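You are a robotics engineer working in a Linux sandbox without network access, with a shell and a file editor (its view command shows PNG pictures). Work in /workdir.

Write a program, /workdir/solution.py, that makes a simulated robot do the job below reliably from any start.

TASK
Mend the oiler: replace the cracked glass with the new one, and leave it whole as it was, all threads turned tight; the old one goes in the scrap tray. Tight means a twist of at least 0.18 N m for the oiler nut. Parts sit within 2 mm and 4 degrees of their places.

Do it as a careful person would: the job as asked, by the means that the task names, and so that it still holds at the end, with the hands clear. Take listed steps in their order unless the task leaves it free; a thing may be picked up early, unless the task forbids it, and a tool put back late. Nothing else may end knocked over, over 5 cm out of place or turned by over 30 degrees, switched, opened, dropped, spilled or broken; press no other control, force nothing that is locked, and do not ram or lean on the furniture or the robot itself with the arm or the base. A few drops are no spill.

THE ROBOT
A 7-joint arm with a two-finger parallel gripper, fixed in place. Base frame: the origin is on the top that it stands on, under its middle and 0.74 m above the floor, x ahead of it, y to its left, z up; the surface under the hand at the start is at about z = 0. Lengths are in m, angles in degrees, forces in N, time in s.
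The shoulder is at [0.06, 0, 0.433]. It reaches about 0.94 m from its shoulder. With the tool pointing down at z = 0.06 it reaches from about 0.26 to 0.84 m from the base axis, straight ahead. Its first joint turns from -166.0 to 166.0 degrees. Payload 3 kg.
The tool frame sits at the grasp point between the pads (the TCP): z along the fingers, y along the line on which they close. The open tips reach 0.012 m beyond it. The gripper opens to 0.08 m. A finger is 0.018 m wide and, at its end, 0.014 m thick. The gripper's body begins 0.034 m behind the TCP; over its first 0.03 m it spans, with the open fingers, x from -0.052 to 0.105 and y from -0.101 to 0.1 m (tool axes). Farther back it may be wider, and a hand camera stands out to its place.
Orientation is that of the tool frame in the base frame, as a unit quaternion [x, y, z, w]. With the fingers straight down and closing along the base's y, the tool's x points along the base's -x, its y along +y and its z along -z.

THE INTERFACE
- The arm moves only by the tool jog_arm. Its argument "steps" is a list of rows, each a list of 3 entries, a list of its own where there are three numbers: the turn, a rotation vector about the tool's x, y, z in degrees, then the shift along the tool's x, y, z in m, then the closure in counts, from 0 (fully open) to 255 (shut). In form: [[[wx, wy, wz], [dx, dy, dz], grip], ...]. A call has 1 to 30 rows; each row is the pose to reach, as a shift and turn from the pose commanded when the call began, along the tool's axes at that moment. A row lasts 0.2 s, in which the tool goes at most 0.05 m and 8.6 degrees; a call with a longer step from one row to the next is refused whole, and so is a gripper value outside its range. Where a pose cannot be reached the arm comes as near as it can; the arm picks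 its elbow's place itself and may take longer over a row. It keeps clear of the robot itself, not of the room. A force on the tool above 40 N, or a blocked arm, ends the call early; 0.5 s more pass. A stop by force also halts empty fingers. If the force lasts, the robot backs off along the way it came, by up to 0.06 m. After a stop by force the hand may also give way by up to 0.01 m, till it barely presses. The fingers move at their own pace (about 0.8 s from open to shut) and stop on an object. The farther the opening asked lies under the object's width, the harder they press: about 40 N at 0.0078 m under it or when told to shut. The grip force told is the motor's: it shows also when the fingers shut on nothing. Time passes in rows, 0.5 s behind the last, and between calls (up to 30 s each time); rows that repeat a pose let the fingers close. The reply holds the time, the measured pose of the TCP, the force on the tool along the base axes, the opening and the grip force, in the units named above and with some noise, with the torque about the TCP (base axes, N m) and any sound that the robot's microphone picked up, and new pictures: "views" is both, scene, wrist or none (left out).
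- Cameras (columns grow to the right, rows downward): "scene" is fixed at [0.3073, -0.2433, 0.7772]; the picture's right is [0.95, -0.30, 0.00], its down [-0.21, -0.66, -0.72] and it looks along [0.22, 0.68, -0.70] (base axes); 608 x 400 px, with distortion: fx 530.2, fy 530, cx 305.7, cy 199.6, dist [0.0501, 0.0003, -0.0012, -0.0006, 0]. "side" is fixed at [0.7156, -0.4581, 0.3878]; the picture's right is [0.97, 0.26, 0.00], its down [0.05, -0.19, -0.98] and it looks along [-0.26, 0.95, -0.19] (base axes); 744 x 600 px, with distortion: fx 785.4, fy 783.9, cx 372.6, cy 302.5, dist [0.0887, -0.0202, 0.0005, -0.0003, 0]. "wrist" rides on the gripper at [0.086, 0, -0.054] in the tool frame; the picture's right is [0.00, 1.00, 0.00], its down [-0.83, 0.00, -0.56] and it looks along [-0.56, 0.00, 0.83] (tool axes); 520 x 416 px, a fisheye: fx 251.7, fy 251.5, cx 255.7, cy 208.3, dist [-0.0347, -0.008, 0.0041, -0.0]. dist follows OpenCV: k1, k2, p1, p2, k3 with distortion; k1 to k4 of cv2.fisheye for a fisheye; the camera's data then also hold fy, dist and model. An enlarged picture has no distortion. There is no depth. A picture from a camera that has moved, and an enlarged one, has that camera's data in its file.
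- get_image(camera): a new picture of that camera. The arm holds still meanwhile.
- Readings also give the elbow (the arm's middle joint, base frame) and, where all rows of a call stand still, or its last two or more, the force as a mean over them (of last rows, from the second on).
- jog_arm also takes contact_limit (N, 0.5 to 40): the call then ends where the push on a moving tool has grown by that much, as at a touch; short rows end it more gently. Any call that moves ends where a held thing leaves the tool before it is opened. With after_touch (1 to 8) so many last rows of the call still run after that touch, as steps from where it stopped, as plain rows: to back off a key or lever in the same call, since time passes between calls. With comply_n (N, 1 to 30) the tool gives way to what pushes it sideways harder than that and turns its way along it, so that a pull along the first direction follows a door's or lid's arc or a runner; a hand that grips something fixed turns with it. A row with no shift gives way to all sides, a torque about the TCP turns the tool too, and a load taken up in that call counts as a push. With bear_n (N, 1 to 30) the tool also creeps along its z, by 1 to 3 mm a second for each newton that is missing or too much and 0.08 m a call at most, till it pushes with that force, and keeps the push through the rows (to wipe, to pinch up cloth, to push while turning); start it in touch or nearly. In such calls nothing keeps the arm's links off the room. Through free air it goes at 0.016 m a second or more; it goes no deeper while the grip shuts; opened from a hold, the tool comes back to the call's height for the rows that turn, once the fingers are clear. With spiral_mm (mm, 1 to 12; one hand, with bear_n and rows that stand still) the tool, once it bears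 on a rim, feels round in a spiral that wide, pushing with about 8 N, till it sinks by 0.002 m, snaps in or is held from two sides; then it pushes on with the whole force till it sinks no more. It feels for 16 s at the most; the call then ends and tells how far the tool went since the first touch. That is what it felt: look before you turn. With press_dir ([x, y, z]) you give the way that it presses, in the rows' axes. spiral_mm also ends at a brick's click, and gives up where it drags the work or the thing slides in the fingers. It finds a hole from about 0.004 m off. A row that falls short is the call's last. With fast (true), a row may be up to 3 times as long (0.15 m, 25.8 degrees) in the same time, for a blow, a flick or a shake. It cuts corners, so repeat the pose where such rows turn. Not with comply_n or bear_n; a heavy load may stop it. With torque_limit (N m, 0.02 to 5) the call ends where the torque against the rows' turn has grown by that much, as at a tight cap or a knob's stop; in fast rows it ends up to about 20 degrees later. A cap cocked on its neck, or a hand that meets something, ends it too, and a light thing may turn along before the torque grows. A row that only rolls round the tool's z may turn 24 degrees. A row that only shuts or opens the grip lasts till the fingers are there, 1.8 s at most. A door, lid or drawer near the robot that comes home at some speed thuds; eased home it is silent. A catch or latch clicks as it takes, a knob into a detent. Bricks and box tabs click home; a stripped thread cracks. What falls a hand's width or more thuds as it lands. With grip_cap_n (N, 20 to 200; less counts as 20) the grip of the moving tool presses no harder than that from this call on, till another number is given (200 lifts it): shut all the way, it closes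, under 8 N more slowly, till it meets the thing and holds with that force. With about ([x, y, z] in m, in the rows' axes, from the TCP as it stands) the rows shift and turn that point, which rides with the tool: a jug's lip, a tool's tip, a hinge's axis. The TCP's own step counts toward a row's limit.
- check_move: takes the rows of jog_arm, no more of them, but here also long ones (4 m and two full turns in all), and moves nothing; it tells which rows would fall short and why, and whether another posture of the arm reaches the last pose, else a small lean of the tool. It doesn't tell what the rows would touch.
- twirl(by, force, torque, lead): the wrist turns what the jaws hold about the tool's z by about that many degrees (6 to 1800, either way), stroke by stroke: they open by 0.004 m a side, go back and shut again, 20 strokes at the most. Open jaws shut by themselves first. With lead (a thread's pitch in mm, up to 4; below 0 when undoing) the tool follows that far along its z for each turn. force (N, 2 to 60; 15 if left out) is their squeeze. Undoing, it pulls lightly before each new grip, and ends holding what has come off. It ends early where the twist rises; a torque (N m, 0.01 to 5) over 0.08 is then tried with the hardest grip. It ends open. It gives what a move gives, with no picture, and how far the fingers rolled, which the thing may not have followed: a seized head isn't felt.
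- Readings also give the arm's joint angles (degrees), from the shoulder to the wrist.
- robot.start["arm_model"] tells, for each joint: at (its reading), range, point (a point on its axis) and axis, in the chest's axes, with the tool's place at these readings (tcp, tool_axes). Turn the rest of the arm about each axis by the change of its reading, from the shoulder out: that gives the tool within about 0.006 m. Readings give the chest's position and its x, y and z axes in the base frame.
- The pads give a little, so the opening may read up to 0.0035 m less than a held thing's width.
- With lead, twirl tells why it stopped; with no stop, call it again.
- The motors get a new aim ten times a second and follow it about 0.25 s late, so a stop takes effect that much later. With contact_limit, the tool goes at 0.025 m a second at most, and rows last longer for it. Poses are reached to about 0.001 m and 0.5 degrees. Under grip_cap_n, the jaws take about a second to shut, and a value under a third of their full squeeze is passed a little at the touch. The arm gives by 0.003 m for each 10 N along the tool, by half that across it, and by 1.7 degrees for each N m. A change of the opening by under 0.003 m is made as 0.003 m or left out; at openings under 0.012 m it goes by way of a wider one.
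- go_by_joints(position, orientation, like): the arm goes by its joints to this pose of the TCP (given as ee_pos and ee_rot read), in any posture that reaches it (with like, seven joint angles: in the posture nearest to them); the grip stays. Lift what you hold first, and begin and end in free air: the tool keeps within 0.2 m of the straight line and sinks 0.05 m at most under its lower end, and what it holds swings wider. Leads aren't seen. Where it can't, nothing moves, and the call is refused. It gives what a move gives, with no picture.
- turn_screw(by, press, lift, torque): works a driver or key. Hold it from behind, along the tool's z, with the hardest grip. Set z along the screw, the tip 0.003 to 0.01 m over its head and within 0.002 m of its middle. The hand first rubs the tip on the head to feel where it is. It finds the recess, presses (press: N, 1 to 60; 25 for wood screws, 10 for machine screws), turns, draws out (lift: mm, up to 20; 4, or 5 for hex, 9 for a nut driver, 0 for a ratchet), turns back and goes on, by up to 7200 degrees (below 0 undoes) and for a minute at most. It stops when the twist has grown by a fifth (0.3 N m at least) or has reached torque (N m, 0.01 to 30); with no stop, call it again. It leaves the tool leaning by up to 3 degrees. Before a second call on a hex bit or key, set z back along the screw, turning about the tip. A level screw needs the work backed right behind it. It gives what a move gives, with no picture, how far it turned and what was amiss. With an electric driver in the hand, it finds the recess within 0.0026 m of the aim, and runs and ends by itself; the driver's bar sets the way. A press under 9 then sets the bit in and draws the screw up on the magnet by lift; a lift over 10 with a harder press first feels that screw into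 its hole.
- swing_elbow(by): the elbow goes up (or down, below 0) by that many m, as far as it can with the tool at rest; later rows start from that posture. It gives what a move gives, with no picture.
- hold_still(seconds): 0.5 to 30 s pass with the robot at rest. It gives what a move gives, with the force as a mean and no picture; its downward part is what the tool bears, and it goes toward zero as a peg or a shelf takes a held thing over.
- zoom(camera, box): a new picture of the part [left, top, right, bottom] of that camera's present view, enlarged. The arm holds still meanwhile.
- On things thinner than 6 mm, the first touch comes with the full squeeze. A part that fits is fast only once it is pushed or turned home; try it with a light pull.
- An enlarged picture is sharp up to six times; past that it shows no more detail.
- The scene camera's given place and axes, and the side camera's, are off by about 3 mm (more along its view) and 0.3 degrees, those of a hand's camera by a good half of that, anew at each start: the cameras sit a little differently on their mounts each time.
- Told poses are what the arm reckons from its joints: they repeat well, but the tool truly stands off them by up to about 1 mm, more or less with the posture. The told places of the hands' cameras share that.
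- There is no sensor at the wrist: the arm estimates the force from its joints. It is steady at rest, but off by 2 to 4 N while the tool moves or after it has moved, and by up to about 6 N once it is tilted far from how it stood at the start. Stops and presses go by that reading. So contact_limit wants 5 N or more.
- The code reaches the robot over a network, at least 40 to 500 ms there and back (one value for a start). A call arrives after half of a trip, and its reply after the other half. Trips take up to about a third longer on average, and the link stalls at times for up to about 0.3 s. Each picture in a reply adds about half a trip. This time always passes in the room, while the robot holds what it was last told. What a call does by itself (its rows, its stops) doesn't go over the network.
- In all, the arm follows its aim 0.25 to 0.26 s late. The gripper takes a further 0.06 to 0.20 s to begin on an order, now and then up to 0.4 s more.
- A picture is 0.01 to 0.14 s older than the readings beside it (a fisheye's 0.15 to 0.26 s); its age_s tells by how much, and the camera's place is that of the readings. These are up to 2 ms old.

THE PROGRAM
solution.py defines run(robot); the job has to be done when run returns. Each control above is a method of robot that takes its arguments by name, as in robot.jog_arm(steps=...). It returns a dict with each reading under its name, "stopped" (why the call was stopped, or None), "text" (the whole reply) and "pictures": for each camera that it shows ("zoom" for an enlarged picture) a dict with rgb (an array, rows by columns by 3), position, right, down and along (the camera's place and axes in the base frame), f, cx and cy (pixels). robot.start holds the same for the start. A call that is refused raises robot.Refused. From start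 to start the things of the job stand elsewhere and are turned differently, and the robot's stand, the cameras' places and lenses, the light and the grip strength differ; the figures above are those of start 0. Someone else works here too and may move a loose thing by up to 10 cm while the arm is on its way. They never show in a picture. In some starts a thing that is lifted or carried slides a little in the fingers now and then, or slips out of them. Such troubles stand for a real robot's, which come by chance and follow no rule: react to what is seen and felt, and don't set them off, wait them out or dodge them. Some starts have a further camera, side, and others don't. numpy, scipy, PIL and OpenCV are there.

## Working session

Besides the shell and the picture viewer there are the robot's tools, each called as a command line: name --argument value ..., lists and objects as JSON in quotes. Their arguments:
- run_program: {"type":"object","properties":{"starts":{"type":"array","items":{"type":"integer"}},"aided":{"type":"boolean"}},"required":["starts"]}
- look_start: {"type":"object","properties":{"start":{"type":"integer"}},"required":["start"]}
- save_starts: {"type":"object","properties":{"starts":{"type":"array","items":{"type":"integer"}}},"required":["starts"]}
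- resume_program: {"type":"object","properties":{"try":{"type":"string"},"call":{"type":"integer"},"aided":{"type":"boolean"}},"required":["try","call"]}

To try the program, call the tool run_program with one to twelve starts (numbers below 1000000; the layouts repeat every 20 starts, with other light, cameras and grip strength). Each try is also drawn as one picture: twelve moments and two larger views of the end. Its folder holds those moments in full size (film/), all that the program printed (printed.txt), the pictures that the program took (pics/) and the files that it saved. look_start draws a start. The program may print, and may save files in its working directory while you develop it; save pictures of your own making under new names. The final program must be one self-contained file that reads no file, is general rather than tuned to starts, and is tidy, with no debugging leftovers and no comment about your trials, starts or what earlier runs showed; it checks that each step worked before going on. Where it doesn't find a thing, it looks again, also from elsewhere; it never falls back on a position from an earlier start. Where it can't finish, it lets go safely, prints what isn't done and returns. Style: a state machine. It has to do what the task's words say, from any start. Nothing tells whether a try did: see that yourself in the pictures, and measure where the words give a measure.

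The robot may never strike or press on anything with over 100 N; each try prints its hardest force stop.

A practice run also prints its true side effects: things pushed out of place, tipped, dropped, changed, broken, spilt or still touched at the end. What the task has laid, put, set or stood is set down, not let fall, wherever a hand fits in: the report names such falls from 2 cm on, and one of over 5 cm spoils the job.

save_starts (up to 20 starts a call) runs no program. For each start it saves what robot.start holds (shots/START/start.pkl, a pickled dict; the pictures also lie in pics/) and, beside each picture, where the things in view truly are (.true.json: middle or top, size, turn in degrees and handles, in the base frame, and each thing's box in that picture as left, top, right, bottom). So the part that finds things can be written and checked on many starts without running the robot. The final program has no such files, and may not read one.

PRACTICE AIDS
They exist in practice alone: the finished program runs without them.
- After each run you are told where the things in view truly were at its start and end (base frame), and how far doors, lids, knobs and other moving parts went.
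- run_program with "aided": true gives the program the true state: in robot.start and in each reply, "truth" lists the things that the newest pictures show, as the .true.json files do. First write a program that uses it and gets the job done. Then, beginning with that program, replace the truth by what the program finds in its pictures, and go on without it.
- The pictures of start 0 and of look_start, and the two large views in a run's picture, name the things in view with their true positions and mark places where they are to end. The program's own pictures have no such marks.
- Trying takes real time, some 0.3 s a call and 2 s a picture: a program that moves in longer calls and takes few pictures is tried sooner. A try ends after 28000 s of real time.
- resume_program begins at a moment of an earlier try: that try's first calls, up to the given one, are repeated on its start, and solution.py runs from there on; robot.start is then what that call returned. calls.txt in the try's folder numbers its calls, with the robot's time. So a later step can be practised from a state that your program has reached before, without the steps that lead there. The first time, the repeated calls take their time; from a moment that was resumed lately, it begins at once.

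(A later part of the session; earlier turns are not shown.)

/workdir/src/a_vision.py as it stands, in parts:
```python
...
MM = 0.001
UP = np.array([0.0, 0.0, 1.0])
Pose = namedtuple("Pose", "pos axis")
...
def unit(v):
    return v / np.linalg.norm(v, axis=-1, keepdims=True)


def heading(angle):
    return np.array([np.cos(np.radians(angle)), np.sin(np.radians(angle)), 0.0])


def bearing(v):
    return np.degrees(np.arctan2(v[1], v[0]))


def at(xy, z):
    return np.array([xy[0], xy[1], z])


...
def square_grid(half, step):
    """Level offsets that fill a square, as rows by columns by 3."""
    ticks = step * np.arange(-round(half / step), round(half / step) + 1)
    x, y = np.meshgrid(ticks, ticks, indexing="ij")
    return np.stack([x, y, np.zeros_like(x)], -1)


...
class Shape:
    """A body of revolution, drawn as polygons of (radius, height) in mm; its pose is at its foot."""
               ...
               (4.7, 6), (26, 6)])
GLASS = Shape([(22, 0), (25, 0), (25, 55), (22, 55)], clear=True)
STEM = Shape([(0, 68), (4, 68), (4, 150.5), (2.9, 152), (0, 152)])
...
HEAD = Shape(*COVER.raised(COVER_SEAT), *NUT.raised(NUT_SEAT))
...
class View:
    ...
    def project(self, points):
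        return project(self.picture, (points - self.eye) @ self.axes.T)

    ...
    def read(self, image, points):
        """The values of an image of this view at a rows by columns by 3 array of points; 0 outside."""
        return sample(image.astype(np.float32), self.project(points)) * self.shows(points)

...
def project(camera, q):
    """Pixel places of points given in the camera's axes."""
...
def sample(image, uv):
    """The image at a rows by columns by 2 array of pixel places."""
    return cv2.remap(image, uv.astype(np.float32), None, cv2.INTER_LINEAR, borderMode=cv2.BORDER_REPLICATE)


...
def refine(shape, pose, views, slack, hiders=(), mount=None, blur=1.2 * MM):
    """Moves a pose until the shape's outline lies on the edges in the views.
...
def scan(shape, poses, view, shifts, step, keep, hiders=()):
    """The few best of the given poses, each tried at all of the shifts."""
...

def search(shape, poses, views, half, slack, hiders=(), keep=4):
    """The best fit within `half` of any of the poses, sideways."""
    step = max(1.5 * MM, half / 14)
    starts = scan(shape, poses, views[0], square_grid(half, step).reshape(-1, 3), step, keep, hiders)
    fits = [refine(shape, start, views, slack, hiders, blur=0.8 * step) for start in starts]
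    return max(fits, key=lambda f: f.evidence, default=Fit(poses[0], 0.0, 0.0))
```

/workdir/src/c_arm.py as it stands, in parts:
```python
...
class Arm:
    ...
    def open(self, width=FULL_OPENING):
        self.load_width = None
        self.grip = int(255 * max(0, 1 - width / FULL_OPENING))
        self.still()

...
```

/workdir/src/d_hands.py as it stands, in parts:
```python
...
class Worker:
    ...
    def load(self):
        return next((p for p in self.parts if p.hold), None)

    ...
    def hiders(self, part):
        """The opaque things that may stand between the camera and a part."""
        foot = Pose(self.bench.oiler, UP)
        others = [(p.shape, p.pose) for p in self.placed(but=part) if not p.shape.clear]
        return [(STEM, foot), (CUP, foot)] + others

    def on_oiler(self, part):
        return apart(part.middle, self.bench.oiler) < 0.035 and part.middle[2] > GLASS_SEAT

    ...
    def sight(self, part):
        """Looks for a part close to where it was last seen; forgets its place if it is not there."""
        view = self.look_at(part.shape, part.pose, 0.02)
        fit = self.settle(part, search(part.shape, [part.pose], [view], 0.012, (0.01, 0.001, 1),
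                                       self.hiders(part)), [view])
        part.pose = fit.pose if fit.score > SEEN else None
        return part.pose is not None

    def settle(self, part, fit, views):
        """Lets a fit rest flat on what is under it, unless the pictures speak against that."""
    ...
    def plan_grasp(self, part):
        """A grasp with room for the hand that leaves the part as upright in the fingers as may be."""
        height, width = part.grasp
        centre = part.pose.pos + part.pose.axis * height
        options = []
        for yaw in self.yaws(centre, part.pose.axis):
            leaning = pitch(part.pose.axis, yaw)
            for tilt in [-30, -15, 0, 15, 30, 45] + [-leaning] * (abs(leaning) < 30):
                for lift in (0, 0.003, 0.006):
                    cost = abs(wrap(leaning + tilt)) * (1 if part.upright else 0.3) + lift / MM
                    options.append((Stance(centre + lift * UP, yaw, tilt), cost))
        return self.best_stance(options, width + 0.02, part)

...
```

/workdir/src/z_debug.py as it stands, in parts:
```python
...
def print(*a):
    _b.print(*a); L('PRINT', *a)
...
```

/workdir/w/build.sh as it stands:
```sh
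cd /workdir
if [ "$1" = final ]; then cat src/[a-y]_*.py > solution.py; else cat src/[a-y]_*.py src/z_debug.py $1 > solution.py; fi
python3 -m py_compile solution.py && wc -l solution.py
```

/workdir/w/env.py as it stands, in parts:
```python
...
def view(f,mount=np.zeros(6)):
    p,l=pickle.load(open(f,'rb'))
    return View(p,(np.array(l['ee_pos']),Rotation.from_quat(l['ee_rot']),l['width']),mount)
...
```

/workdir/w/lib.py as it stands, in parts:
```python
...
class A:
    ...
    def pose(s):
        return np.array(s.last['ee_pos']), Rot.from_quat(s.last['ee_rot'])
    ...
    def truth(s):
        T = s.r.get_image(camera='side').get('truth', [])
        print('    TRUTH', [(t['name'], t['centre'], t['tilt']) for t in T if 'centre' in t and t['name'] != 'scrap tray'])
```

View /workdir/w/v.png

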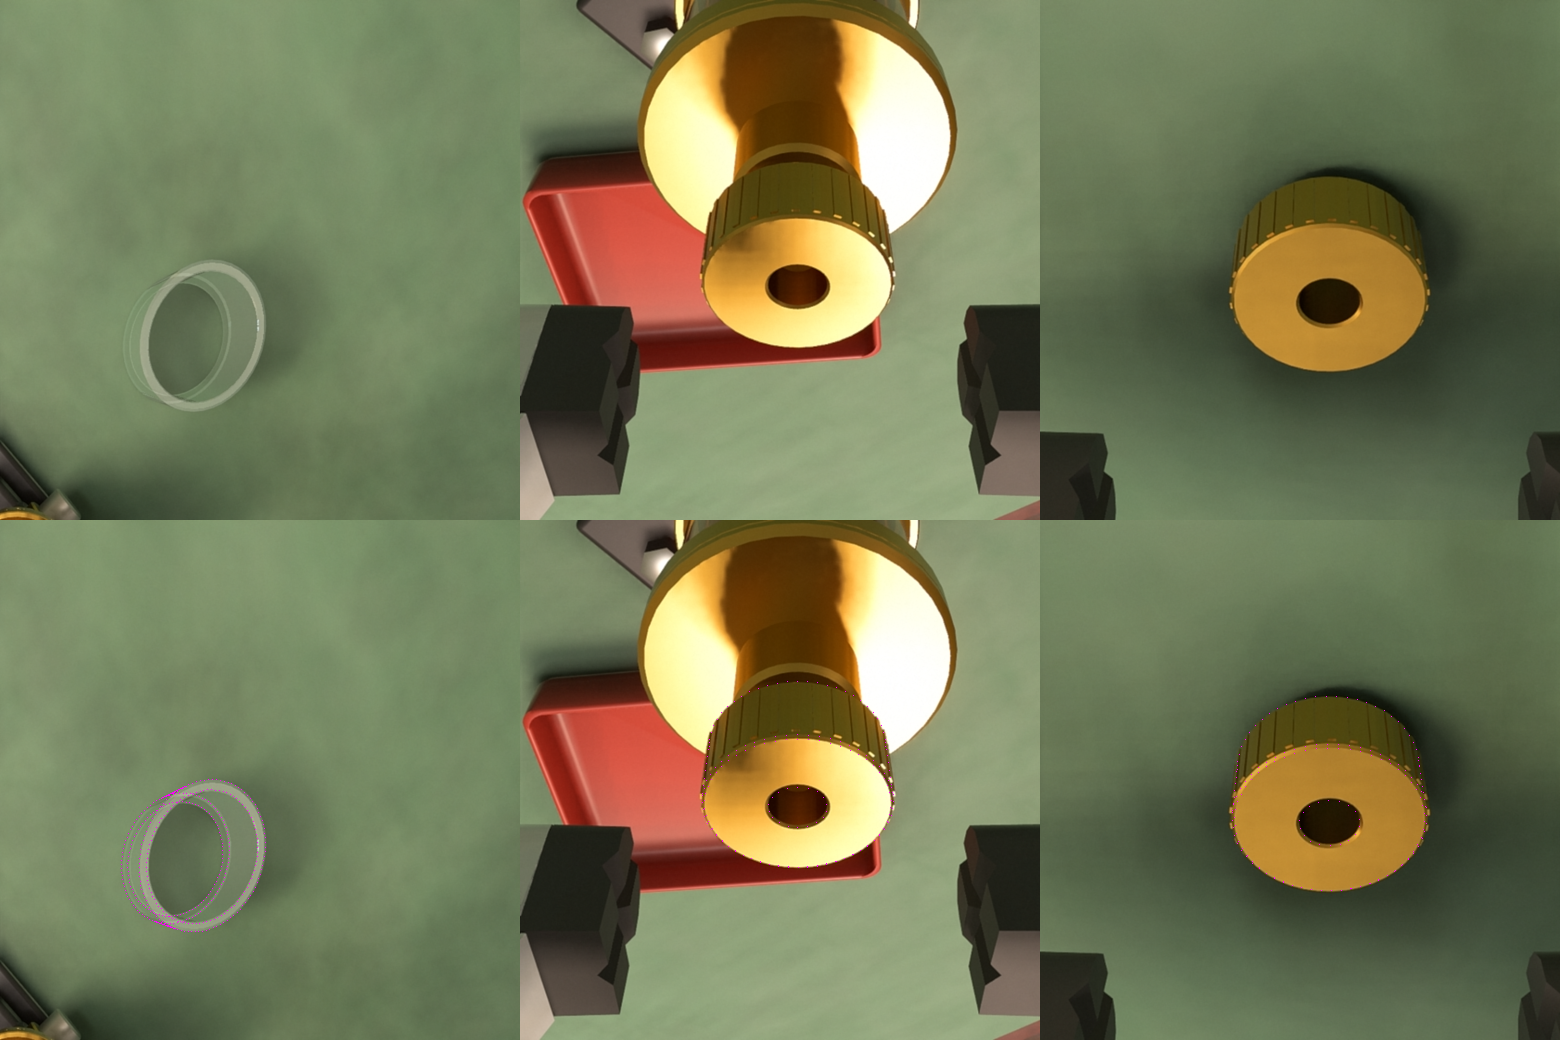

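```bash
cd /workdir && cat > w/t.py <<'E'
exec(open('/workdir/w/env.py').read())
def profile(v,pose,h,r0,r1,arc=(0,360)):
    rs=np.arange(r0,r1,0.02)
    u=unit(at(v.eye-pose.pos,0)); b=bearing(u)
    P=pose.pos+h*MM*pose.axis+rs[None,:,None]*MM*np.array([heading(b+a) for a in np.arange(*arc,2)])[:,None]
    t=sample(v.tone,v.project(P)); g=np.linalg.norm(np.gradient(t,axis=1),axis=-1)
    g=ndimage.gaussian_filter1d(np.median(g,0),3)
    pk=[(round(rs[i],2),round(float(g[i]/g.max()),2)) for i in range(1,len(rs)-1) if g[i]>g[i-1] and g[i]>=g[i+1] and g[i]>0.4*g.max()]
    return [(float(a),b) for a,b in pk]
if __name__=='__main__':
  for s in [0,1,3,4,6,9,10,12]:
    d=f'runs/015_start{s}'
    T={t['name']:t for t in pickle.load(open(d+'/truth.pkl','rb'))}
    o=at(T['oiler nut']['centre'],0); m=np.zeros(6)
    V=[view(f'{d}/cal{n}.pkl') for n in range(5)]
    single=[search(HEAD,[Pose(o,UP)],[v],0.012,(0.01,0.002,0.2)) for v in V]
    f=refine(HEAD,Pose(at(np.mean([s.pose.pos for s in single],0),0),UP),V,(0.01,1e-5,0.01),mount=m,blur=2*MM)
    v=view(f'{d}/glass0.pkl',m)
    g=search(GLASS,[Pose(at(T['glass']['centre'],0),UP)],[v],0.012,(0.01,0.0001,0.1))
    print(s,'%.2f'%g.score,profile(v,g.pose,55,20,27),profile(v,g.pose,0,20,27))
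E
python3 w/t.py
```

```text
0 0.54 [(21.14, 0.65), (21.72, 0.8), (21.88, 0.83), (23.94, 1.0)] [(21.42, 1.0), (22.04, 0.49), (23.92, 0.61), (25.08, 1.0)]
1 0.54 [(21.84, 1.0), (24.22, 0.71)] [(21.42, 0.7), (21.98, 0.74), (24.06, 0.96), (25.04, 1.0)]
3 0.52 [(21.34, 0.84), (21.68, 1.0), (24.04, 0.96), (24.68, 0.52)] [(21.48, 1.0), (24.2, 0.69), (24.88, 0.55), (25.34, 0.7)]
4 0.57 [(21.08, 0.65), (21.84, 0.86), (23.92, 1.0)] [(21.48, 0.73), (22.04, 0.41), (23.98, 0.62), (25.1, 1.0)]
6 0.54 [(21.64, 0.72), (25.0, 1.0)] [(21.54, 0.49), (21.92, 0.45), (24.62, 1.0)]
9 0.55 [(21.72, 1.0), (24.14, 0.84)] [(21.48, 0.8), (21.94, 0.61), (24.04, 0.85), (24.9, 0.81), (25.2, 1.0)]
10 0.54 [(21.62, 1.0), (24.28, 0.92)] [(21.46, 0.62), (21.94, 0.6), (24.06, 0.88), (25.0, 1.0)]
12 0.57 [(21.82, 1.0), (24.22, 0.74)] [(21.48, 0.76), (21.98, 0.69), (24.12, 1.0), (25.18, 0.72)]
```

```bash
cd /workdir && python3 - <<'E'
s=open('src/a_vision.py').read()
s=s.replace("Shape([(22, 0), (25, 0), (25, 55), (22, 55)], clear=True)","Shape([(21.5, 0), (24.5, 0), (24.5, 55), (21.5, 55)], clear=True)")
s=s.replace('''def search(shape, poses, views, half, slack, hiders=(), keep=4):
    """The best fit within `half` of any of the poses, sideways."""
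    step = max(1.5 * MM, half / 14)
    starts = scan(shape, poses, views[0], square_grid(half, step).reshape(-1, 3), step, keep, hiders)
''','''def search(shape, poses, views, half, slack, hiders=(), keep=4, rise=0.0):
    """The best fit near any of the poses: within `half` sideways and `rise` in height."""
    step = max(1.5 * MM, half / 14)
    levels = step * np.arange(-round(rise / step), round(rise / step) + 1)
    shifts = (square_grid(half, step) + levels[:, None, None, None] * UP).reshape(-1, 3)
    starts = scan(shape, poses, views[0], shifts, step, keep, hiders)
''')
open('src/a_vision.py','w').write(s)
s=open('src/d_hands.py').read()
s=s.replace("+ [-leaning] * (abs(leaning) < 30):","+ [-np.clip(leaning, -30, 30)]:")
s=s.replace('''        fit = self.settle(part, search(part.shape, [part.pose], [view], 0.012, (0.01, 0.001, 1),
                                       self.hiders(part)), [view])
''','''        half, rise = (0.0015, 0.012) if self.on_oiler(part) else (0.012, 0)
        fit = search(part.shape, [part.pose], [view], half, (half, rise + 0.001, 1), self.hiders(part), rise=rise)
        fit = self.settle(part, fit, [view])
''')
open('src/d_hands.py','w').write(s)
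E
python3 w/t.py; sh w/build.sh
```

```text
0 0.65 [(21.5, 1.0), (24.08, 0.45), (24.88, 0.83)] [(21.64, 1.0), (24.38, 0.79)]
1 0.63 [(21.54, 1.0), (23.98, 0.53)] [(21.6, 0.62), (23.8, 0.88), (24.58, 1.0), (25.82, 0.48)]
3 0.67 [(21.54, 1.0), (24.16, 0.42), (24.98, 0.88)] [(21.66, 0.92), (24.44, 1.0)]
4 0.68 [(21.48, 1.0), (24.08, 0.43), (24.92, 0.7)] [(21.6, 0.62), (24.44, 1.0)]
6 0.59 [(21.58, 0.96), (24.22, 0.52), (25.0, 1.0)] [(21.68, 0.74), (24.5, 1.0)]
9 0.67 [(21.5, 1.0), (23.96, 0.47)] [(21.62, 0.8), (23.86, 0.69), (24.48, 1.0)]
10 0.68 [(21.44, 1.0), (24.0, 0.51)] [(21.1, 0.44), (21.62, 0.68), (22.2, 0.43), (23.8, 0.96), (24.48, 1.0), (25.7, 0.44)]
12 0.64 [(21.56, 1.0), (24.02, 0.43)] [(21.7, 0.76), (23.86, 0.78), (24.54, 1.0)]
1236 solution.py
```

run_program --starts '[1,4]' --aided true

```text
start 1: the program ran to its end; ended at 643 s after 233 calls; force stops 0; side effects: none; picture: runs/019_start1/film.png
truly, at the start (base frame, m): glass middle [0.5, 0.297, 0.028], turned 47.0 degrees; oiler cover middle [0.409, 0.369, 0.128], turned -135.0 degrees; oiler nut middle [0.409, 0.369, 0.147], turned -135.0 degrees; cracked glass middle [0.409, 0.369, 0.096], turned -135.0 degrees; scrap tray top [0.436, 0.519, 0.004], turned -172.0 degrees
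truly, at the end (base frame, m): glass middle [0.409, 0.369, 0.096], turned 47.0 degrees; oiler cover middle [0.409, 0.369, 0.128], turned -153.0 degrees; oiler nut middle [0.409, 0.369, 0.147], turned -46.0 degrees; cracked glass middle [0.435, 0.518, 0.032], turned -135.0 degrees; scrap tray top [0.436, 0.519, 0.004], turned -172.0 degrees; scrap tray middle [0.436, 0.519, 0.011], turned -172.0 degrees
The oiler is mended and the cracked glass is in the scrap tray.

start 4: the program ran to its end; ended at 582 s after 232 calls; force stops 0; side effects: none; picture: runs/019_start4/film.png
truly, at the start (base frame, m): glass middle [0.551, -0.015, 0.028], turned 128.0 degrees; oiler cover middle [0.55, 0.178, 0.128], turned 0.0 degrees; oiler nut middle [0.55, 0.178, 0.147], turned 0.0 degrees; cracked glass middle [0.55, 0.178, 0.096], turned 0.0 degrees; scrap tray top [0.473, 0.316, 0.004], turned -2.0 degrees; parts bin middle [0.07, 0.528, 0.063], turned 88.0 degrees
truly, at the end (base frame, m): glass middle [0.55, 0.178, 0.096], turned 128.0 degrees; oiler cover middle [0.55, 0.178, 0.128], turned 0.0 degrees; oiler nut middle [0.55, 0.178, 0.147], turned -170.0 degrees; cracked glass middle [0.475, 0.316, 0.032], turned 0.0 degrees; scrap tray top [0.473, 0.316, 0.004], turned -2.0 degrees; scrap tray middle [0.473, 0.316, 0.011], turned -2.0 degrees
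The oiler is mended and the cracked glass is in the scrap tray.
```

```bash
cd /workdir && cut -c1-170 runs/019_start1/log.txt | head -120
```

```text
   0.0 STATE FIND_OILER #0 cpu 0
   4.4 STATE SURVEY #7 cpu 2
  34.0   v011 tray True [434.1 515.6 4.0]
  34.0   v011 tray True [436.7 517.4 4.0]
  34.0  find new glass [408.6 369.0 0.0]
  36.9   v012 tray True [436.6 517.7 4.0]
  38.8   v013 settle new glass score 0.70 ev 229 [499.7 297.5 0.0] lean 0.0 ERR [-0.3 0.4 -0.5] true tilt 0
  38.8   v013 settle new glass score 0.70 ev 229 [499.7 297.5 0.0] lean 0.0 ERR [-0.3 0.4 -0.5] true tilt 0
  38.8   v013 settle new glass score 0.41 ev 62 [473.9 277.9 27.4] lean 89.8 ERR [-0.3 -9.5 -0.5] true tilt 0
  38.8  oiler [408.6 369.0 0.0] mount [1.9 -1.6 -2.2] [0.1 -0.3 0.1] ERR [-0.4 -0.0 0.0] true tilt 0
  38.8 STATE UNSCREW #33 cpu 6
  49.1   v014 settle nut score 0.78 ev 107 [408.5 368.7 139.4] lean 0.0 ERR [-0.5 -0.3 0.4] true tilt 0
 119.3    #43 twirl {'by': -1080, 'force': 40, 'lead': -1.25} [408.6 369.1 156.6] w 41.7 F [-0.2, -0.3, -0.7] g 0.0 tz 0.11  
 129.6   v015 settle nut score 0.79 ev 110 [408.3 368.6 142.7] lean 0.0 ERR [-0.7 -0.4 0.7] true tilt 0
 199.6    #53 twirl {'by': -1080, 'force': 40, 'lead': -1.25} [408.2 369.6 161.8] w 43.1 F [-2.1, -2.6, 0.5] g 0.0 tz -0.15  
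 209.8   v016 settle nut score 0.79 ev 109 [408.4 368.5 146.0] lean 0.0 ERR [-0.6 -0.5 1.0] true tilt 0
 250.7    #63 twirl {'by': -1080, 'force': 40, 'lead': -1.25} [408.1 368.9 165.4] w 27.4 F [-1.2, -1.3, -2.3] g 40.8 tz 0.01  it has come off its thread and is still held
 250.7 STATE PARK_NUT #63 cpu 8
 250.7   stance [276.6 417.0 14.5] yaw 207 (99) tilt -0
 258.0   v017 tray False [436.6 517.7 4.0]
 263.6    #71 jog_arm {'contact_limit': 6} [275.9 416.6 13.8] w 27.4 F [-1.7, -0.8, -0.1] g 41.4 tz -0.06  stopped in row 13: the force on the tool changed by as much as 
 267.9   v018 settle nut score 0.79 ev 109 [276.0 416.6 0.1] lean 0.0 ERR [-0.0 -0.4 0.1] true tilt 0
 267.9 STATE PARK_COVER #75 cpu 8
 267.9   stance [408.6 369.0 139.0] yaw 177 (85) tilt 0
 276.1   v019 settle cover score 0.77 ev 244 [408.3 369.1 116.6] lean 0.0 ERR [-0.7 0.1 -0.4] true tilt 0
 282.8    #86 jog_arm {'contact_limit': 6} [408.3 369.1 138.3] w 42.3 F [0.2, -2.1, -1.4] g 0.1 tz -0.01  
 285.2    #87 jog_arm {'grip_cap_n': 30} [408.2 369.1 138.4] w 21.3 F [0.1, -2.0, -1.2] g 24.4 tz 0.01  
 285.2  picked cover [0.1 -0.0 21.8]
 285.2   stance [408.5 204.0 21.8] yaw 162 (86) tilt -0
 292.6   v020 tray False [436.6 517.7 4.0]
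 298.3    #95 jog_arm {'contact_limit': 6} [407.9 205.0 21.3] w 21.0 F [-2.3, -1.3, -1.2] g 23.8 tz 0.05  stopped in row 13: the force on the tool changed by as much as w
 302.6   v021 settle cover score 0.78 ev 265 [408.4 204.8 -0.3] lean 0.0 ERR [0.4 -0.2 -0.3] true tilt 0
 302.6 STATE SCRAP #99 cpu 11
 302.6   stance [408.6 369.0 121.0] yaw 177 (85) tilt 0
 311.8   v022 settle cracked glass score 0.71 ev 204 [409.6 369.1 68.8] lean 0.7 ERR [0.9 0.0 0.3] true tilt 0
 318.3    #110 jog_arm {'contact_limit': 6} [409.7 369.4 122.3] w 70.0 F [0.5, -1.4, -1.1] g 0.0 tz -0.08  
 320.6    #111 jog_arm {'grip_cap_n': 25} [409.7 369.3 122.3] w 49.6 F [0.5, -1.4, -1.1] g 23.4 tz -0.07  
 320.6  picked cracked glass [0.2 0.0 53.5]
 320.6   stance [436.1 517.7 57.5] yaw 177 (78) tilt 0
 328.7   v023 tray True [438.7 519.5 4.0]
 333.7    #119 jog_arm {'contact_limit': 6} [436.0 518.3 58.7] w 49.6 F [-0.9, 0.9, 0.8] g 24.1 tz 0.04  stopped in row 12: the force on the tool changed by as much as wa
 337.9   v024 settle cracked glass score 0.66 ev 204 [436.0 518.1 5.1] lean 0.8 ERR [1.4 0.1 0.6] true tilt 0
 337.9 STATE FIT_GLASS #123 cpu 12
 337.9   stance [499.7 297.4 53.0] yaw 162 (83) tilt -0
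 347.3   v025 settle new glass score 0.65 ev 200 [500.6 296.7 0.1] lean 0.1 ERR [0.6 -0.3 -0.4] true tilt 0
 353.9    #134 jog_arm {'contact_limit': 6} [500.7 296.7 53.6] w 69.4 F [-1.2, -0.2, 0.7] g 0.1 tz 0.07  
 355.9    #135 jog_arm {'grip_cap_n': 25} [500.7 296.7 53.7] w 49.6 F [-1.3, -0.2, 0.7] g 24.3 tz 0.07  
 355.9  picked new glass [-0.4 -0.0 53.6]
 363.5   v026 hold new glass [-0.4 0.0 53.8] pitch 0.1 at [408.9 369.9 163.1] score 0.51 ERR [-0.2 -0.0 -0.4] true tilt 0
 370.6    #144 jog_arm {'contact_limit': 6} [409.9 368.9 121.5] w 49.6 F [-0.5, -1.2, 1.0] g 23.8 tz 0.01  stopped in row 7: the force on the tool changed by as much as w
 371.9   v027 hold new glass [-1.2 0.0 53.4] pitch 1.4 at [408.9 369.3 68.1] score 0.49 ERR [0.5 -0.0 -0.4] true tilt 0
 376.5   v028 settle new glass score 0.68 ev 190 [410.0 369.1 68.7] lean 0.6 ERR [1.3 -0.0 0.2] true tilt 0
 376.5 STATE FIT_COVER #150 cpu 14
 376.5   stance [408.3 204.8 21.7] yaw 162 (87) tilt 0
 386.6   v029 settle cover score 0.77 ev 261 [408.4 204.6 -0.1] lean 0.0 ERR [0.4 -0.4 -0.1] true tilt 0
 393.4    #161 jog_arm {'contact_limit': 6} [408.5 204.2 21.8] w 41.7 F [-0.5, -0.5, -1.9] g 0.0 tz -0.05  
 395.9    #162 jog_arm {'grip_cap_n': 30} [408.5 204.3 21.9] w 21.0 F [-1.4, -1.5, 0.9] g 24.6 tz -0.06  
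 395.9  picked cover [-0.4 -0.0 22.0]
 404.2   v030 hold cover [-0.5 -0.0 21.7] pitch 0.6 at [408.8 369.6 164.6] score 0.71 ERR [-0.2 -0.4 0.6] true tilt 0
 413.1    #171 jog_arm {'contact_limit': 6} [409.1 368.7 138.7] w 21.0 F [-1.4, -0.4, 0.5] g 24.7 tz -0.07  stopped in row 22: the force on the tool changed by as much as
 414.4   v031 hold cover [-0.7 -0.0 21.3] pitch 0.8 at [408.8 368.7 117.4] score 0.74 ERR [-0.2 -0.2 0.4] true tilt 0
 419.1   v032 settle cover score 0.77 ev 245 [408.6 368.7 116.5] lean 0.0 ERR [-0.4 -0.3 -0.5] true tilt 0
 419.1 STATE FIT_NUT #177 cpu 17
 419.1   stance [276.0 416.6 14.6] yaw 207 (99) tilt -0
 428.9   v033 settle nut score 0.81 ev 113 [276.0 416.5 0.1] lean 0.0 ERR [0.0 -0.5 0.1] true tilt 0
 435.4    #188 jog_arm {'contact_limit': 6} [276.3 416.5 14.9] w 48.2 F [-0.6, -0.5, 0.8] g 0.1 tz -0.03  
 437.8    #189 jog_arm {'grip_cap_n': 30} [276.4 416.6 15.0] w 27.4 F [-0.6, -0.4, 0.9] g 24.2 tz -0.05  
 437.8  picked nut [-0.4 -0.0 14.9]
 446.0   v034 hold nut [-0.6 0.0 14.9] pitch 0.5 at [407.3 368.8 164.0] score 0.77 ERR [-0.6 -0.1 -0.0] true tilt 0
 451.5    #198 jog_arm {'contact_limit': 6} [408.4 369.1 161.7] w 27.4 F [-0.5, -1.6, -0.7] g 24.4 tz 0.09  stopped in row 7: the force on the tool changed by as much as 
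 452.8   v035 hold nut [-0.6 0.0 15.1] pitch 1.5 at [408.0 369.0 146.6] score 0.81 ERR [-0.9 0.0 -0.4] true tilt 0
 457.4   v036 settle nut score 0.82 ev 117 [408.7 369.1 146.8] lean 0.0 ERR [-0.3 0.1 -0.2] true tilt 0
 457.4 STATE TIGHTEN #204 cpu 19
 464.1   v037 settle nut score 0.76 ev 104 [408.5 368.6 147.1] lean 0.0 ERR [-0.5 -0.4 0.1] true tilt 0
 533.0    #212 twirl {'by': 1080, 'force': 20, 'lead': 1.25, 'torque': 0.25} [408.7 369.5 158.3] w 42.0 F [0.5, 0.1, -0.2] g 0.0 tz 0.07  
 541.1   v038 settle nut score 0.72 ev 95 [408.4 368.4 143.4] lean 0.0 ERR [-0.6 -0.6 0.4] true tilt 0
 608.4    #218 twirl {'by': 1080, 'force': 20, 'lead': 1.25, 'torque': 0.25} [408.5 369.1 153.0] w 41.7 F [-0.3, -0.1, -0.9] g 0.1 tz 0.1  
 618.4   v039 settle nut score 0.73 ev 97 [408.6 368.6 139.5] lean 0.0 ERR [-0.4 -0.4 0.5] true tilt 0
 636.5    #228 twirl {'by': 1080, 'force': 20, 'lead': 1.25, 'torque': 0.25} [408.5 369.1 154.1] w 42.0 F [0.1, -1.1, -0.4] g 0.1 tz -0.03  the twist at the wrist rose to
 639.9   v040 settle nut score 0.72 ev 95 [408.6 368.7 139.5] lean 0.0 ERR [-0.4 -0.3 0.5] true tilt 0
 639.9 STATE INSPECT #232 cpu 20
 642.6 PRINT The oiler is mended and the cracked glass is in the scrap tray.
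```

run_program --starts '[0,5,7,12,13,18]' --aided true

```text
start 0: the program ran to its end; ended at 723 s after 269 calls; force stops 0; side effects: none; picture: runs/020_start0/film.png
truly, at the start (base frame, m): glass middle [0.751, 0.271, 0.028], turned -65.0 degrees; oiler cover middle [0.55, 0.228, 0.128], turned 0.0 degrees; oiler nut middle [0.55, 0.228, 0.147], turned 0.0 degrees; cracked glass middle [0.55, 0.228, 0.096], turned 0.0 degrees; scrap tray top [0.45, 0.384, 0.004], turned 0.0 degrees; scrap tray middle [0.45, 0.384, 0.011], turned 0.0 degrees
truly, at the end (base frame, m): glass middle [0.55, 0.228, 0.096], turned -62.0 degrees; oiler cover middle [0.551, 0.228, 0.128], turned -5.0 degrees; oiler nut middle [0.55, 0.228, 0.147], turned 9.0 degrees; cracked glass middle [0.452, 0.383, 0.032], turned 0.0 degrees; scrap tray top [0.45, 0.384, 0.004], turned 0.0 degrees; scrap tray middle [0.45, 0.384, 0.011], turned 0.0 degrees
Trying to put the cover back: the part has slipped out of the fingers.
The oiler is mended and the cracked glass is in the scrap tray.

start 5: the program ran to its end; ended at 735 s after 295 calls; force stops 0; side effects: none; picture: runs/020_start5/film.png
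truly, at the start (base frame, m): glass middle [0.329, 0.236, 0.028], turned 49.0 degrees; oiler cover middle [0.409, 0.369, 0.128], turned -135.0 degrees; oiler nut middle [0.409, 0.369, 0.147], turned -135.0 degrees; cracked glass middle [0.409, 0.369, 0.096], turned -135.0 degrees; scrap tray top [0.548, 0.542, 0.004], turned -100.0 degrees
truly, at the end (base frame, m): glass middle [0.408, 0.369, 0.096], turned -3.0 degrees; oiler cover middle [0.409, 0.37, 0.128], turned -151.0 degrees; oiler nut middle [0.409, 0.369, 0.147], turned 118.0 degrees; cracked glass middle [0.547, 0.54, 0.032], turned -135.0 degrees; scrap tray top [0.548, 0.542, 0.004], turned -100.0 degrees; scrap tray middle [0.548, 0.542, 0.011], turned -100.0 degrees
Trying to seat the new glass: the part has slipped out of the fingers.
Trying to seat the new glass: the part has slipped out of the fingers.
The oiler is mended and the cracked glass is in the scrap tray.

start 7: the program ran to its end; ended at 540 s after 278 calls; force stops 0; side effects: none; picture: runs/020_start7/film.png
truly, at the start (base frame, m): glass middle [0.538, 0.36, 0.028], turned -76.0 degrees; oiler cover middle [0.479, 0.228, 0.128], turned -135.0 degrees; oiler nut middle [0.479, 0.228, 0.147], turned -135.0 degrees; cracked glass middle [0.479, 0.228, 0.096], turned -135.0 degrees; scrap tray top [0.671, 0.305, 0.004], turned -162.0 degrees
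truly, at the end (base frame, m): glass middle [0.479, 0.228, 0.099], turned -75.0 degrees; oiler cover middle [0.578, 0.126, 0.011], turned -170.0 degrees; oiler nut middle [0.377, 0.327, 0.008], turned -19.0 degrees; cracked glass middle [0.668, 0.298, 0.032], turned -135.0 degrees; scrap tray top [0.671, 0.305, 0.004], turned -162.0 degrees
Trying to seat the new glass: the new glass does not go down to its seat.
Trying to seat the new glass: the new glass does not sit in the fingers as it should.
Trying to seat the new glass: the new glass is nowhere to be seen.
Trying to seat the new glass: there is no room for the hand at the new glass.
Trying to seat the new glass: there is no room for the hand at the new glass.
Trying to seat the new glass: there is no room for the hand at the new glass.
Trying to seat the new glass: there is no room for the hand at the new glass.
Trying to seat the new glass: there is no room for the hand at the new glass.
Not done: seat the new glass; put the cover back; set the nut on its thread; turn the nut tight; check the work.

start 12: the program ran to its end; ended at 669 s after 243 calls; force stops 0; side effects: none; picture: runs/020_start12/film.png
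truly, at the start (base frame, m): glass middle [0.33, 0.545, 0.028], turned 72.0 degrees; oiler cover middle [0.128, 0.55, 0.128], turned -90.0 degrees; oiler nut middle [0.128, 0.55, 0.147], turned -90.0 degrees; cracked glass middle [0.128, 0.55, 0.096], turned -90.0 degrees; scrap tray top [0.129, 0.783, 0.004], turned -73.0 degrees
truly, at the end (base frame, m): glass middle [0.128, 0.55, 0.096], turned 72.0 degrees; oiler cover middle [0.129, 0.55, 0.128], turned -90.0 degrees; oiler nut middle [0.128, 0.55, 0.147], turned -29.0 degrees; cracked glass middle [0.131, 0.783, 0.032], turned -165.0 degrees; scrap tray top [0.129, 0.783, 0.004], turned -73.0 degrees; scrap tray middle [0.129, 0.783, 0.011], turned -73.0 degrees
The oiler is mended and the cracked glass is in the scrap tray.

start 13: the program ran to its end; ended at 477 s after 249 calls; force stops 0; side effects: none; picture: runs/020_start13/film.png
truly, at the start (base frame, m): glass middle [0.686, 0.124, 0.028], turned -3.0 degrees; oiler cover middle [0.55, 0.072, 0.128], turned 180.0 degrees; oiler nut middle [0.55, 0.072, 0.147], turned 180.0 degrees; cracked glass middle [0.55, 0.072, 0.096], turned 180.0 degrees; scrap tray top [0.727, 0.006, 0.004], turned -178.0 degrees
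truly, at the end (base frame, m): glass middle [0.55, 0.072, 0.096], turned -1.0 degrees; oiler cover middle [0.55, 0.071, 0.128], turned 150.0 degrees; oiler nut middle [0.524, -0.067, 0.008], turned -96.0 degrees; cracked glass middle [0.722, 0.006, 0.032], turned -180.0 degrees; scrap tray top [0.727, 0.006, 0.004], turned -178.0 degrees; scrap tray middle [0.727, 0.006, 0.011], turned -178.0 degrees
Trying to put the cover back: the cover does not go down to its seat.
Trying to put the cover back: there is no room for the hand at the cover.
Trying to put the cover back: there is no room for the hand at the cover.
Trying to put the cover back: there is no room for the hand at the cover.
Trying to put the cover back: there is no room for the hand at the cover.
Trying to put the cover back: there is no room for the hand at the cover.
Trying to put the cover back: there is no room for the hand at the cover.
Trying to put the cover back: there is no room for the hand at the cover.
Not done: put the cover back; set the nut on its thread; turn the nut tight; check the work.

start 18: the program ran to its end; ended at 622 s after 263 calls; force stops 0; side effects: none; picture: runs/020_start18/film.png
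truly, at the start (base frame, m): glass middle [0.411, 0.508, 0.028], turned -135.0 degrees; oiler cover middle [0.227, 0.48, 0.128], turned 45.0 degrees; oiler nut middle [0.227, 0.48, 0.147], turned 45.0 degrees; cracked glass middle [0.227, 0.48, 0.096], turned 45.0 degrees; scrap tray top [0.069, 0.471, 0.004], turned 47.0 degrees
truly, at the end (base frame, m): glass middle [0.228, 0.48, 0.096], turned -134.0 degrees; oiler cover middle [0.228, 0.48, 0.128], turned 19.0 degrees; oiler nut middle [0.227, 0.48, 0.147], turned -96.0 degrees; cracked glass middle [0.074, 0.475, 0.032], turned 45.0 degrees; scrap tray top [0.069, 0.471, 0.004], turned 47.0 degrees; scrap tray middle [0.069, 0.471, 0.011], turned 47.0 degrees
Trying to seat the new glass: the new glass does not sit in its place.
The oiler is mended and the cracked glass is in the scrap tray.
```

```bash
cd /workdir; ls runs | tail -7
```

```text
019_start4
020_start0
020_start12
020_start13
020_start18
020_start5
020_start7
```

```bash
cd /workdir; cat > w/lg.sh <<'E'
# lg.sh RUN FROMSTATE N
sed -n "/STATE $2/,\$p" /workdir/runs/$1/log.txt | sed 's/stopped in row \([0-9]*\): the force on the tool changed.*/TOUCH \1/; s/jog_arm //; s/true tilt/tt/' | cut -c1-160 | head -${3:-40}
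E
sh w/lg.sh 020_start7 FIT_GLASS 34; echo; sh w/lg.sh 020_start13 FIT_COVER 26; echo;  sh w/lg.sh 020_start18 FIT_GLASS 22
```

```text
 321.3 STATE FIT_GLASS #120 cpu 12
 321.3   stance [533.5 360.8 48.9] yaw 98 (16) tilt 0
 328.0   v025 settle new glass score 0.63 ev 186 [536.1 361.6 0.3] lean 0.1 ERR [-1.9 1.7 -0.2] tt 0
 332.1    #129 {'contact_limit': 6} [536.8 362.0 53.7] w 69.1 F [0.9, -0.9, 1.8] g 0.0 tz 0.11  
 333.7    #130 {'grip_cap_n': 25} [536.5 362.1 53.5] w 49.4 F [0.6, -0.4, 0.8] g 23.0 tz 0.09  
 333.7  picked new glass [0.4 0.0 53.2]
 341.1   v026 hold new glass [-0.3 0.0 53.2] pitch 1.4 at [475.4 227.5 164.5] score 0.28 ERR [-0.4 1.8 -0.0] tt 0
 346.9    #139 {'contact_limit': 6} [475.8 228.0 127.4] w 49.4 F [-0.5, 0.1, 0.7] g 23.0 tz 0.01  TOUCH 4
 348.0   v027 hold new glass [-0.6 0.0 52.8] pitch 1.4 at [475.9 227.2 74.6] score 0.26 ERR [-1.0 2.3 1.1] tt 1
 352.1    #145 {'contact_limit': 6} [475.4 227.2 127.2] w 49.4 F [0.2, -0.1, 1.6] g 23.3 tz 0.17  TOUCH 4
 353.2   v028 hold new glass [-0.7 0.0 53.1] pitch 1.4 at [475.4 226.5 74.1] score 0.26 ERR [-0.6 1.6 -0.4] tt 1
 355.9    #149 {'contact_limit': 6} [475.3 227.2 127.3] w 49.4 F [0.2, -0.4, 1.6] g 23.1 tz 0.14  TOUCH 4
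 357.0   v029 hold new glass [-0.7 0.0 53.0] pitch 1.3 at [475.5 226.8 74.4] score 0.25 ERR [-0.6 1.7 -0.1] tt 1
 361.3    #155 {'contact_limit': 6} [475.8 228.0 127.3] w 49.4 F [-0.8, 0.2, 2.1] g 23.1 tz 0.08  TOUCH 4
 362.4   v030 hold new glass [-0.9 -0.0 53.8] pitch 1.6 at [475.9 227.8 73.5] score 0.29 ERR [-1.1 1.6 -0.0] tt 1
 362.4 PRINT Trying to seat the new glass: the new glass does not go down to its seat.
 363.9    #158 {'contact_limit': 6} [476.0 228.0 127.1] w 49.4 F [0.0, 0.2, 1.8] g 23.1 tz 0.1  TOUCH 3
 366.5 STATE FIT_GLASS #160 cpu 14
 366.5   stance [475.9 227.4 126.5] yaw 99 (25) tilt -0
 371.7   v031 settle new glass score 0.50 ev 110 [475.6 227.8 72.9] lean 4.8 ERR [-2.1 0.3 2.3] tt 7
 377.5    #171 {'contact_limit': 6} [480.1 228.3 125.0] w 70.1 F [0.1, -0.3, 1.6] g 0.0 tz 0.15  
 379.6    #172 {'grip_cap_n': 25} [480.3 229.0 125.5] w 49.7 F [0.2, -0.5, 1.4] g 20.4 tz -0.11  
 379.6  picked new glass [1.1 0.0 52.6]
 384.6 PRINT Trying to seat the new glass: the new glass does not sit in the fingers as it should.
 391.6    #178 {'contact_limit': 6} [475.4 226.4 157.5] w 49.7 F [0.1, -1.2, 0.2] g 20.5 tz 0.22  
 395.7    #179 {'contact_limit': 6} [476.0 226.5 128.2] w 49.7 F [0.6, -1.3, 1.1] g 20.7 tz 0.01  TOUCH 17
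 398.3 STATE FIT_GLASS #181 cpu 15
 398.3   stance [475.8 226.1 217.1] yaw 98 (25) tilt -0
 403.9   v033 settle new glass score 0.21 ev -53 [474.8 225.1 175.9] lean 0.7 ERR [-4.6 -2.9 104.4] tt 8
 403.9  find new glass [475.9 226.2 191.6]
 409.2   v034 tray False [670.8 299.3 4.0]
 410.7   v035 settle new glass score 0.30 ev -1 [161.6 135.7 1.8] lean 1.6 ERR [-316.6 -92.3 -69.7] tt 8
 410.7   v035 settle new glass score 0.30 ev -1 [161.4 135.6 1.6] lean 1.6 ERR [-316.8 -92.3 -69.9] tt 8
 410.7   v035 settle new glass score 0.31 ev 5 [187.6 124.5 24.6] lean 90.2 ERR [-317.9 -96.1 -74.5] tt 8

 364.2 STATE FIT_COVER #161 cpu 15
 364.2   stance [523.0 210.8 21.7] yaw 64 (-5) tilt 0
 372.3   v032 settle cover score 0.79 ev 271 [522.8 210.8 -0.3] lean 0.1 ERR [-0.2 1.8 -0.3] tt 0
 377.9    #172 {'contact_limit': 6} [522.8 210.8 21.7] w 41.9 F [0.4, 0.2, 1.1] g 0.0 tz 0.06  
 379.6    #173 {'grip_cap_n': 30} [522.7 211.0 21.5] w 21.5 F [0.2, 0.4, 1.5] g 28.1 tz 0.07  
 379.6  picked cover [0.1 -0.0 21.8]
 386.9   v033 hold cover [0.1 0.0 21.3] pitch 0.1 at [547.5 72.4 164.7] score 0.36 ERR [0.5 1.4 0.7] tt 0
 392.0    #182 {'contact_limit': 6} [548.3 72.9 166.6] w 21.5 F [0.7, 0.7, 0.5] g 28.4 tz 0.11  TOUCH 8
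 393.0   v034 hold cover [-0.4 0.0 20.8] pitch 1.0 at [548.5 73.0 145.9] score 0.35 ERR [0.4 1.9 0.9] tt 1
 397.9    #188 {'contact_limit': 6} [547.0 71.7 167.6] w 21.5 F [1.0, -0.5, 0.3] g 28.5 tz 0.1  TOUCH 6
 399.0   v035 hold cover [-0.5 -0.0 21.3] pitch 1.4 at [547.0 71.9 146.3] score 0.32 ERR [1.0 1.8 0.3] tt 1
 403.8    #194 {'contact_limit': 6} [547.3 72.7 167.5] w 21.5 F [0.6, 0.6, 1.8] g 27.7 tz 0.12  TOUCH 7
 404.9   v036 hold cover [-0.4 0.0 20.9] pitch 1.3 at [547.4 72.7 146.6] score 0.34 ERR [0.3 1.7 0.6] tt 0
 409.9    #200 {'contact_limit': 6} [549.1 73.6 165.9] w 21.5 F [2.5, 1.2, 1.0] g 27.5 tz 0.07  TOUCH 9
 411.0   v037 hold cover [-0.8 0.0 21.4] pitch 1.6 at [549.2 73.5 144.9] score 0.39 ERR [0.1 2.4 -0.1] tt 0
 411.0 PRINT Trying to put the cover back: the cover does not go down to its seat.
 412.8    #203 {'contact_limit': 6} [549.5 73.4 164.3] w 21.5 F [4.5, 1.7, -2.0] g 28.1 tz 0.2  TOUCH 4
 416.6 STATE FIT_COVER #205 cpu 17
 416.6   stance [549.1 73.3 166.9] yaw 64 (11) tilt -1
 422.2   v038 settle cover score 0.28 ev -13 [550.8 74.7 125.7] lean 2.4 ERR [0.4 3.8 8.7] tt 0
 422.2  find cover [549.1 73.4 155.9]
 428.1   v039 tray False [726.1 2.1 4.0]
 435.1   v040 tray True [721.6 6.7 4.0]
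 438.0   v041 tray True [724.6 6.6 4.0]
 444.8   v042 tray True [726.1 6.6 4.0]
 448.2   v043 tray False [726.1 6.6 4.0]

 306.9 STATE FIT_GLASS #122 cpu 12
 306.9   stance [410.2 508.9 53.0] yaw 171 (70) tilt -0
 315.8   v025 settle new glass score 0.60 ev 169 [410.7 508.3 0.0] lean 0.0 ERR [-0.3 0.2 -0.5] tt 0
 321.7    #133 {'contact_limit': 6} [410.7 507.2 53.4] w 68.8 F [0.8, 0.4, 0.3] g 0.1 tz 0.12  
 323.5    #134 {'grip_cap_n': 25} [410.7 507.3 53.6] w 48.7 F [0.4, 0.3, 1.3] g 24.0 tz 0.13  
 323.5  picked new glass [0.1 -0.0 53.6]
 331.1   v026 hold new glass [-0.2 -0.0 53.7] pitch -0.2 at [227.2 480.3 164.1] score 0.55 ERR [0.3 0.5 -0.4] tt 0
 337.6    #143 {'contact_limit': 6} [228.4 479.9 121.5] w 48.7 F [0.5, -0.4, 0.6] g 24.1 tz 0.13  TOUCH 7
 338.7   v027 hold new glass [-0.1 -0.0 53.4] pitch -0.1 at [227.9 479.9 68.1] score 0.57 ERR [0.1 -0.0 -0.4] tt 0
 342.6   v028 settle new glass score 0.70 ev 196 [229.2 480.3 68.9] lean 0.7 ERR [1.5 0.2 0.4] tt 0
 342.6 PRINT Trying to seat the new glass: the new glass does not sit in its place.
 345.6 STATE FIT_GLASS #151 cpu 14
 345.6   stance [229.8 480.1 121.9] yaw 170 (55) tilt -1
 350.1   v029 settle new glass score 0.70 ev 197 [229.2 480.0 69.1] lean 0.7 ERR [1.5 -0.1 0.6] tt 0
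 354.9    #160 {'contact_limit': 6} [230.4 479.5 122.0] w 69.8 F [-0.4, -1.0, 0.4] g 0.0 tz 0.02  
 356.7    #161 {'grip_cap_n': 25} [230.1 479.5 121.9] w 49.0 F [-0.5, -1.0, 0.6] g 24.3 tz 0.04  
 356.7  picked new glass [-0.3 -0.0 52.8]
 361.9   v030 hold new glass [-0.7 0.0 53.6] pitch 0.4 at [226.9 480.4 163.3] score 0.55 ERR [1.1 0.3 0.8] tt 1
 366.7    #168 {'contact_limit': 6} [228.5 480.2 122.5] w 49.0 F [0.0, 0.4, 0.7] g 23.9 tz 0.21  TOUCH 7
 367.8   v031 hold new glass [-0.4 0.0 53.8] pitch 0.3 at [228.5 480.1 68.7] score 0.55 ERR [1.4 0.1 0.2] tt 1
 371.9   v032 settle new glass score 0.71 ev 206 [228.3 480.2 68.7] lean 0.6 ERR [1.6 0.1 0.2] tt 0
 371.9 STATE FIT_COVER #174 cpu 16
```

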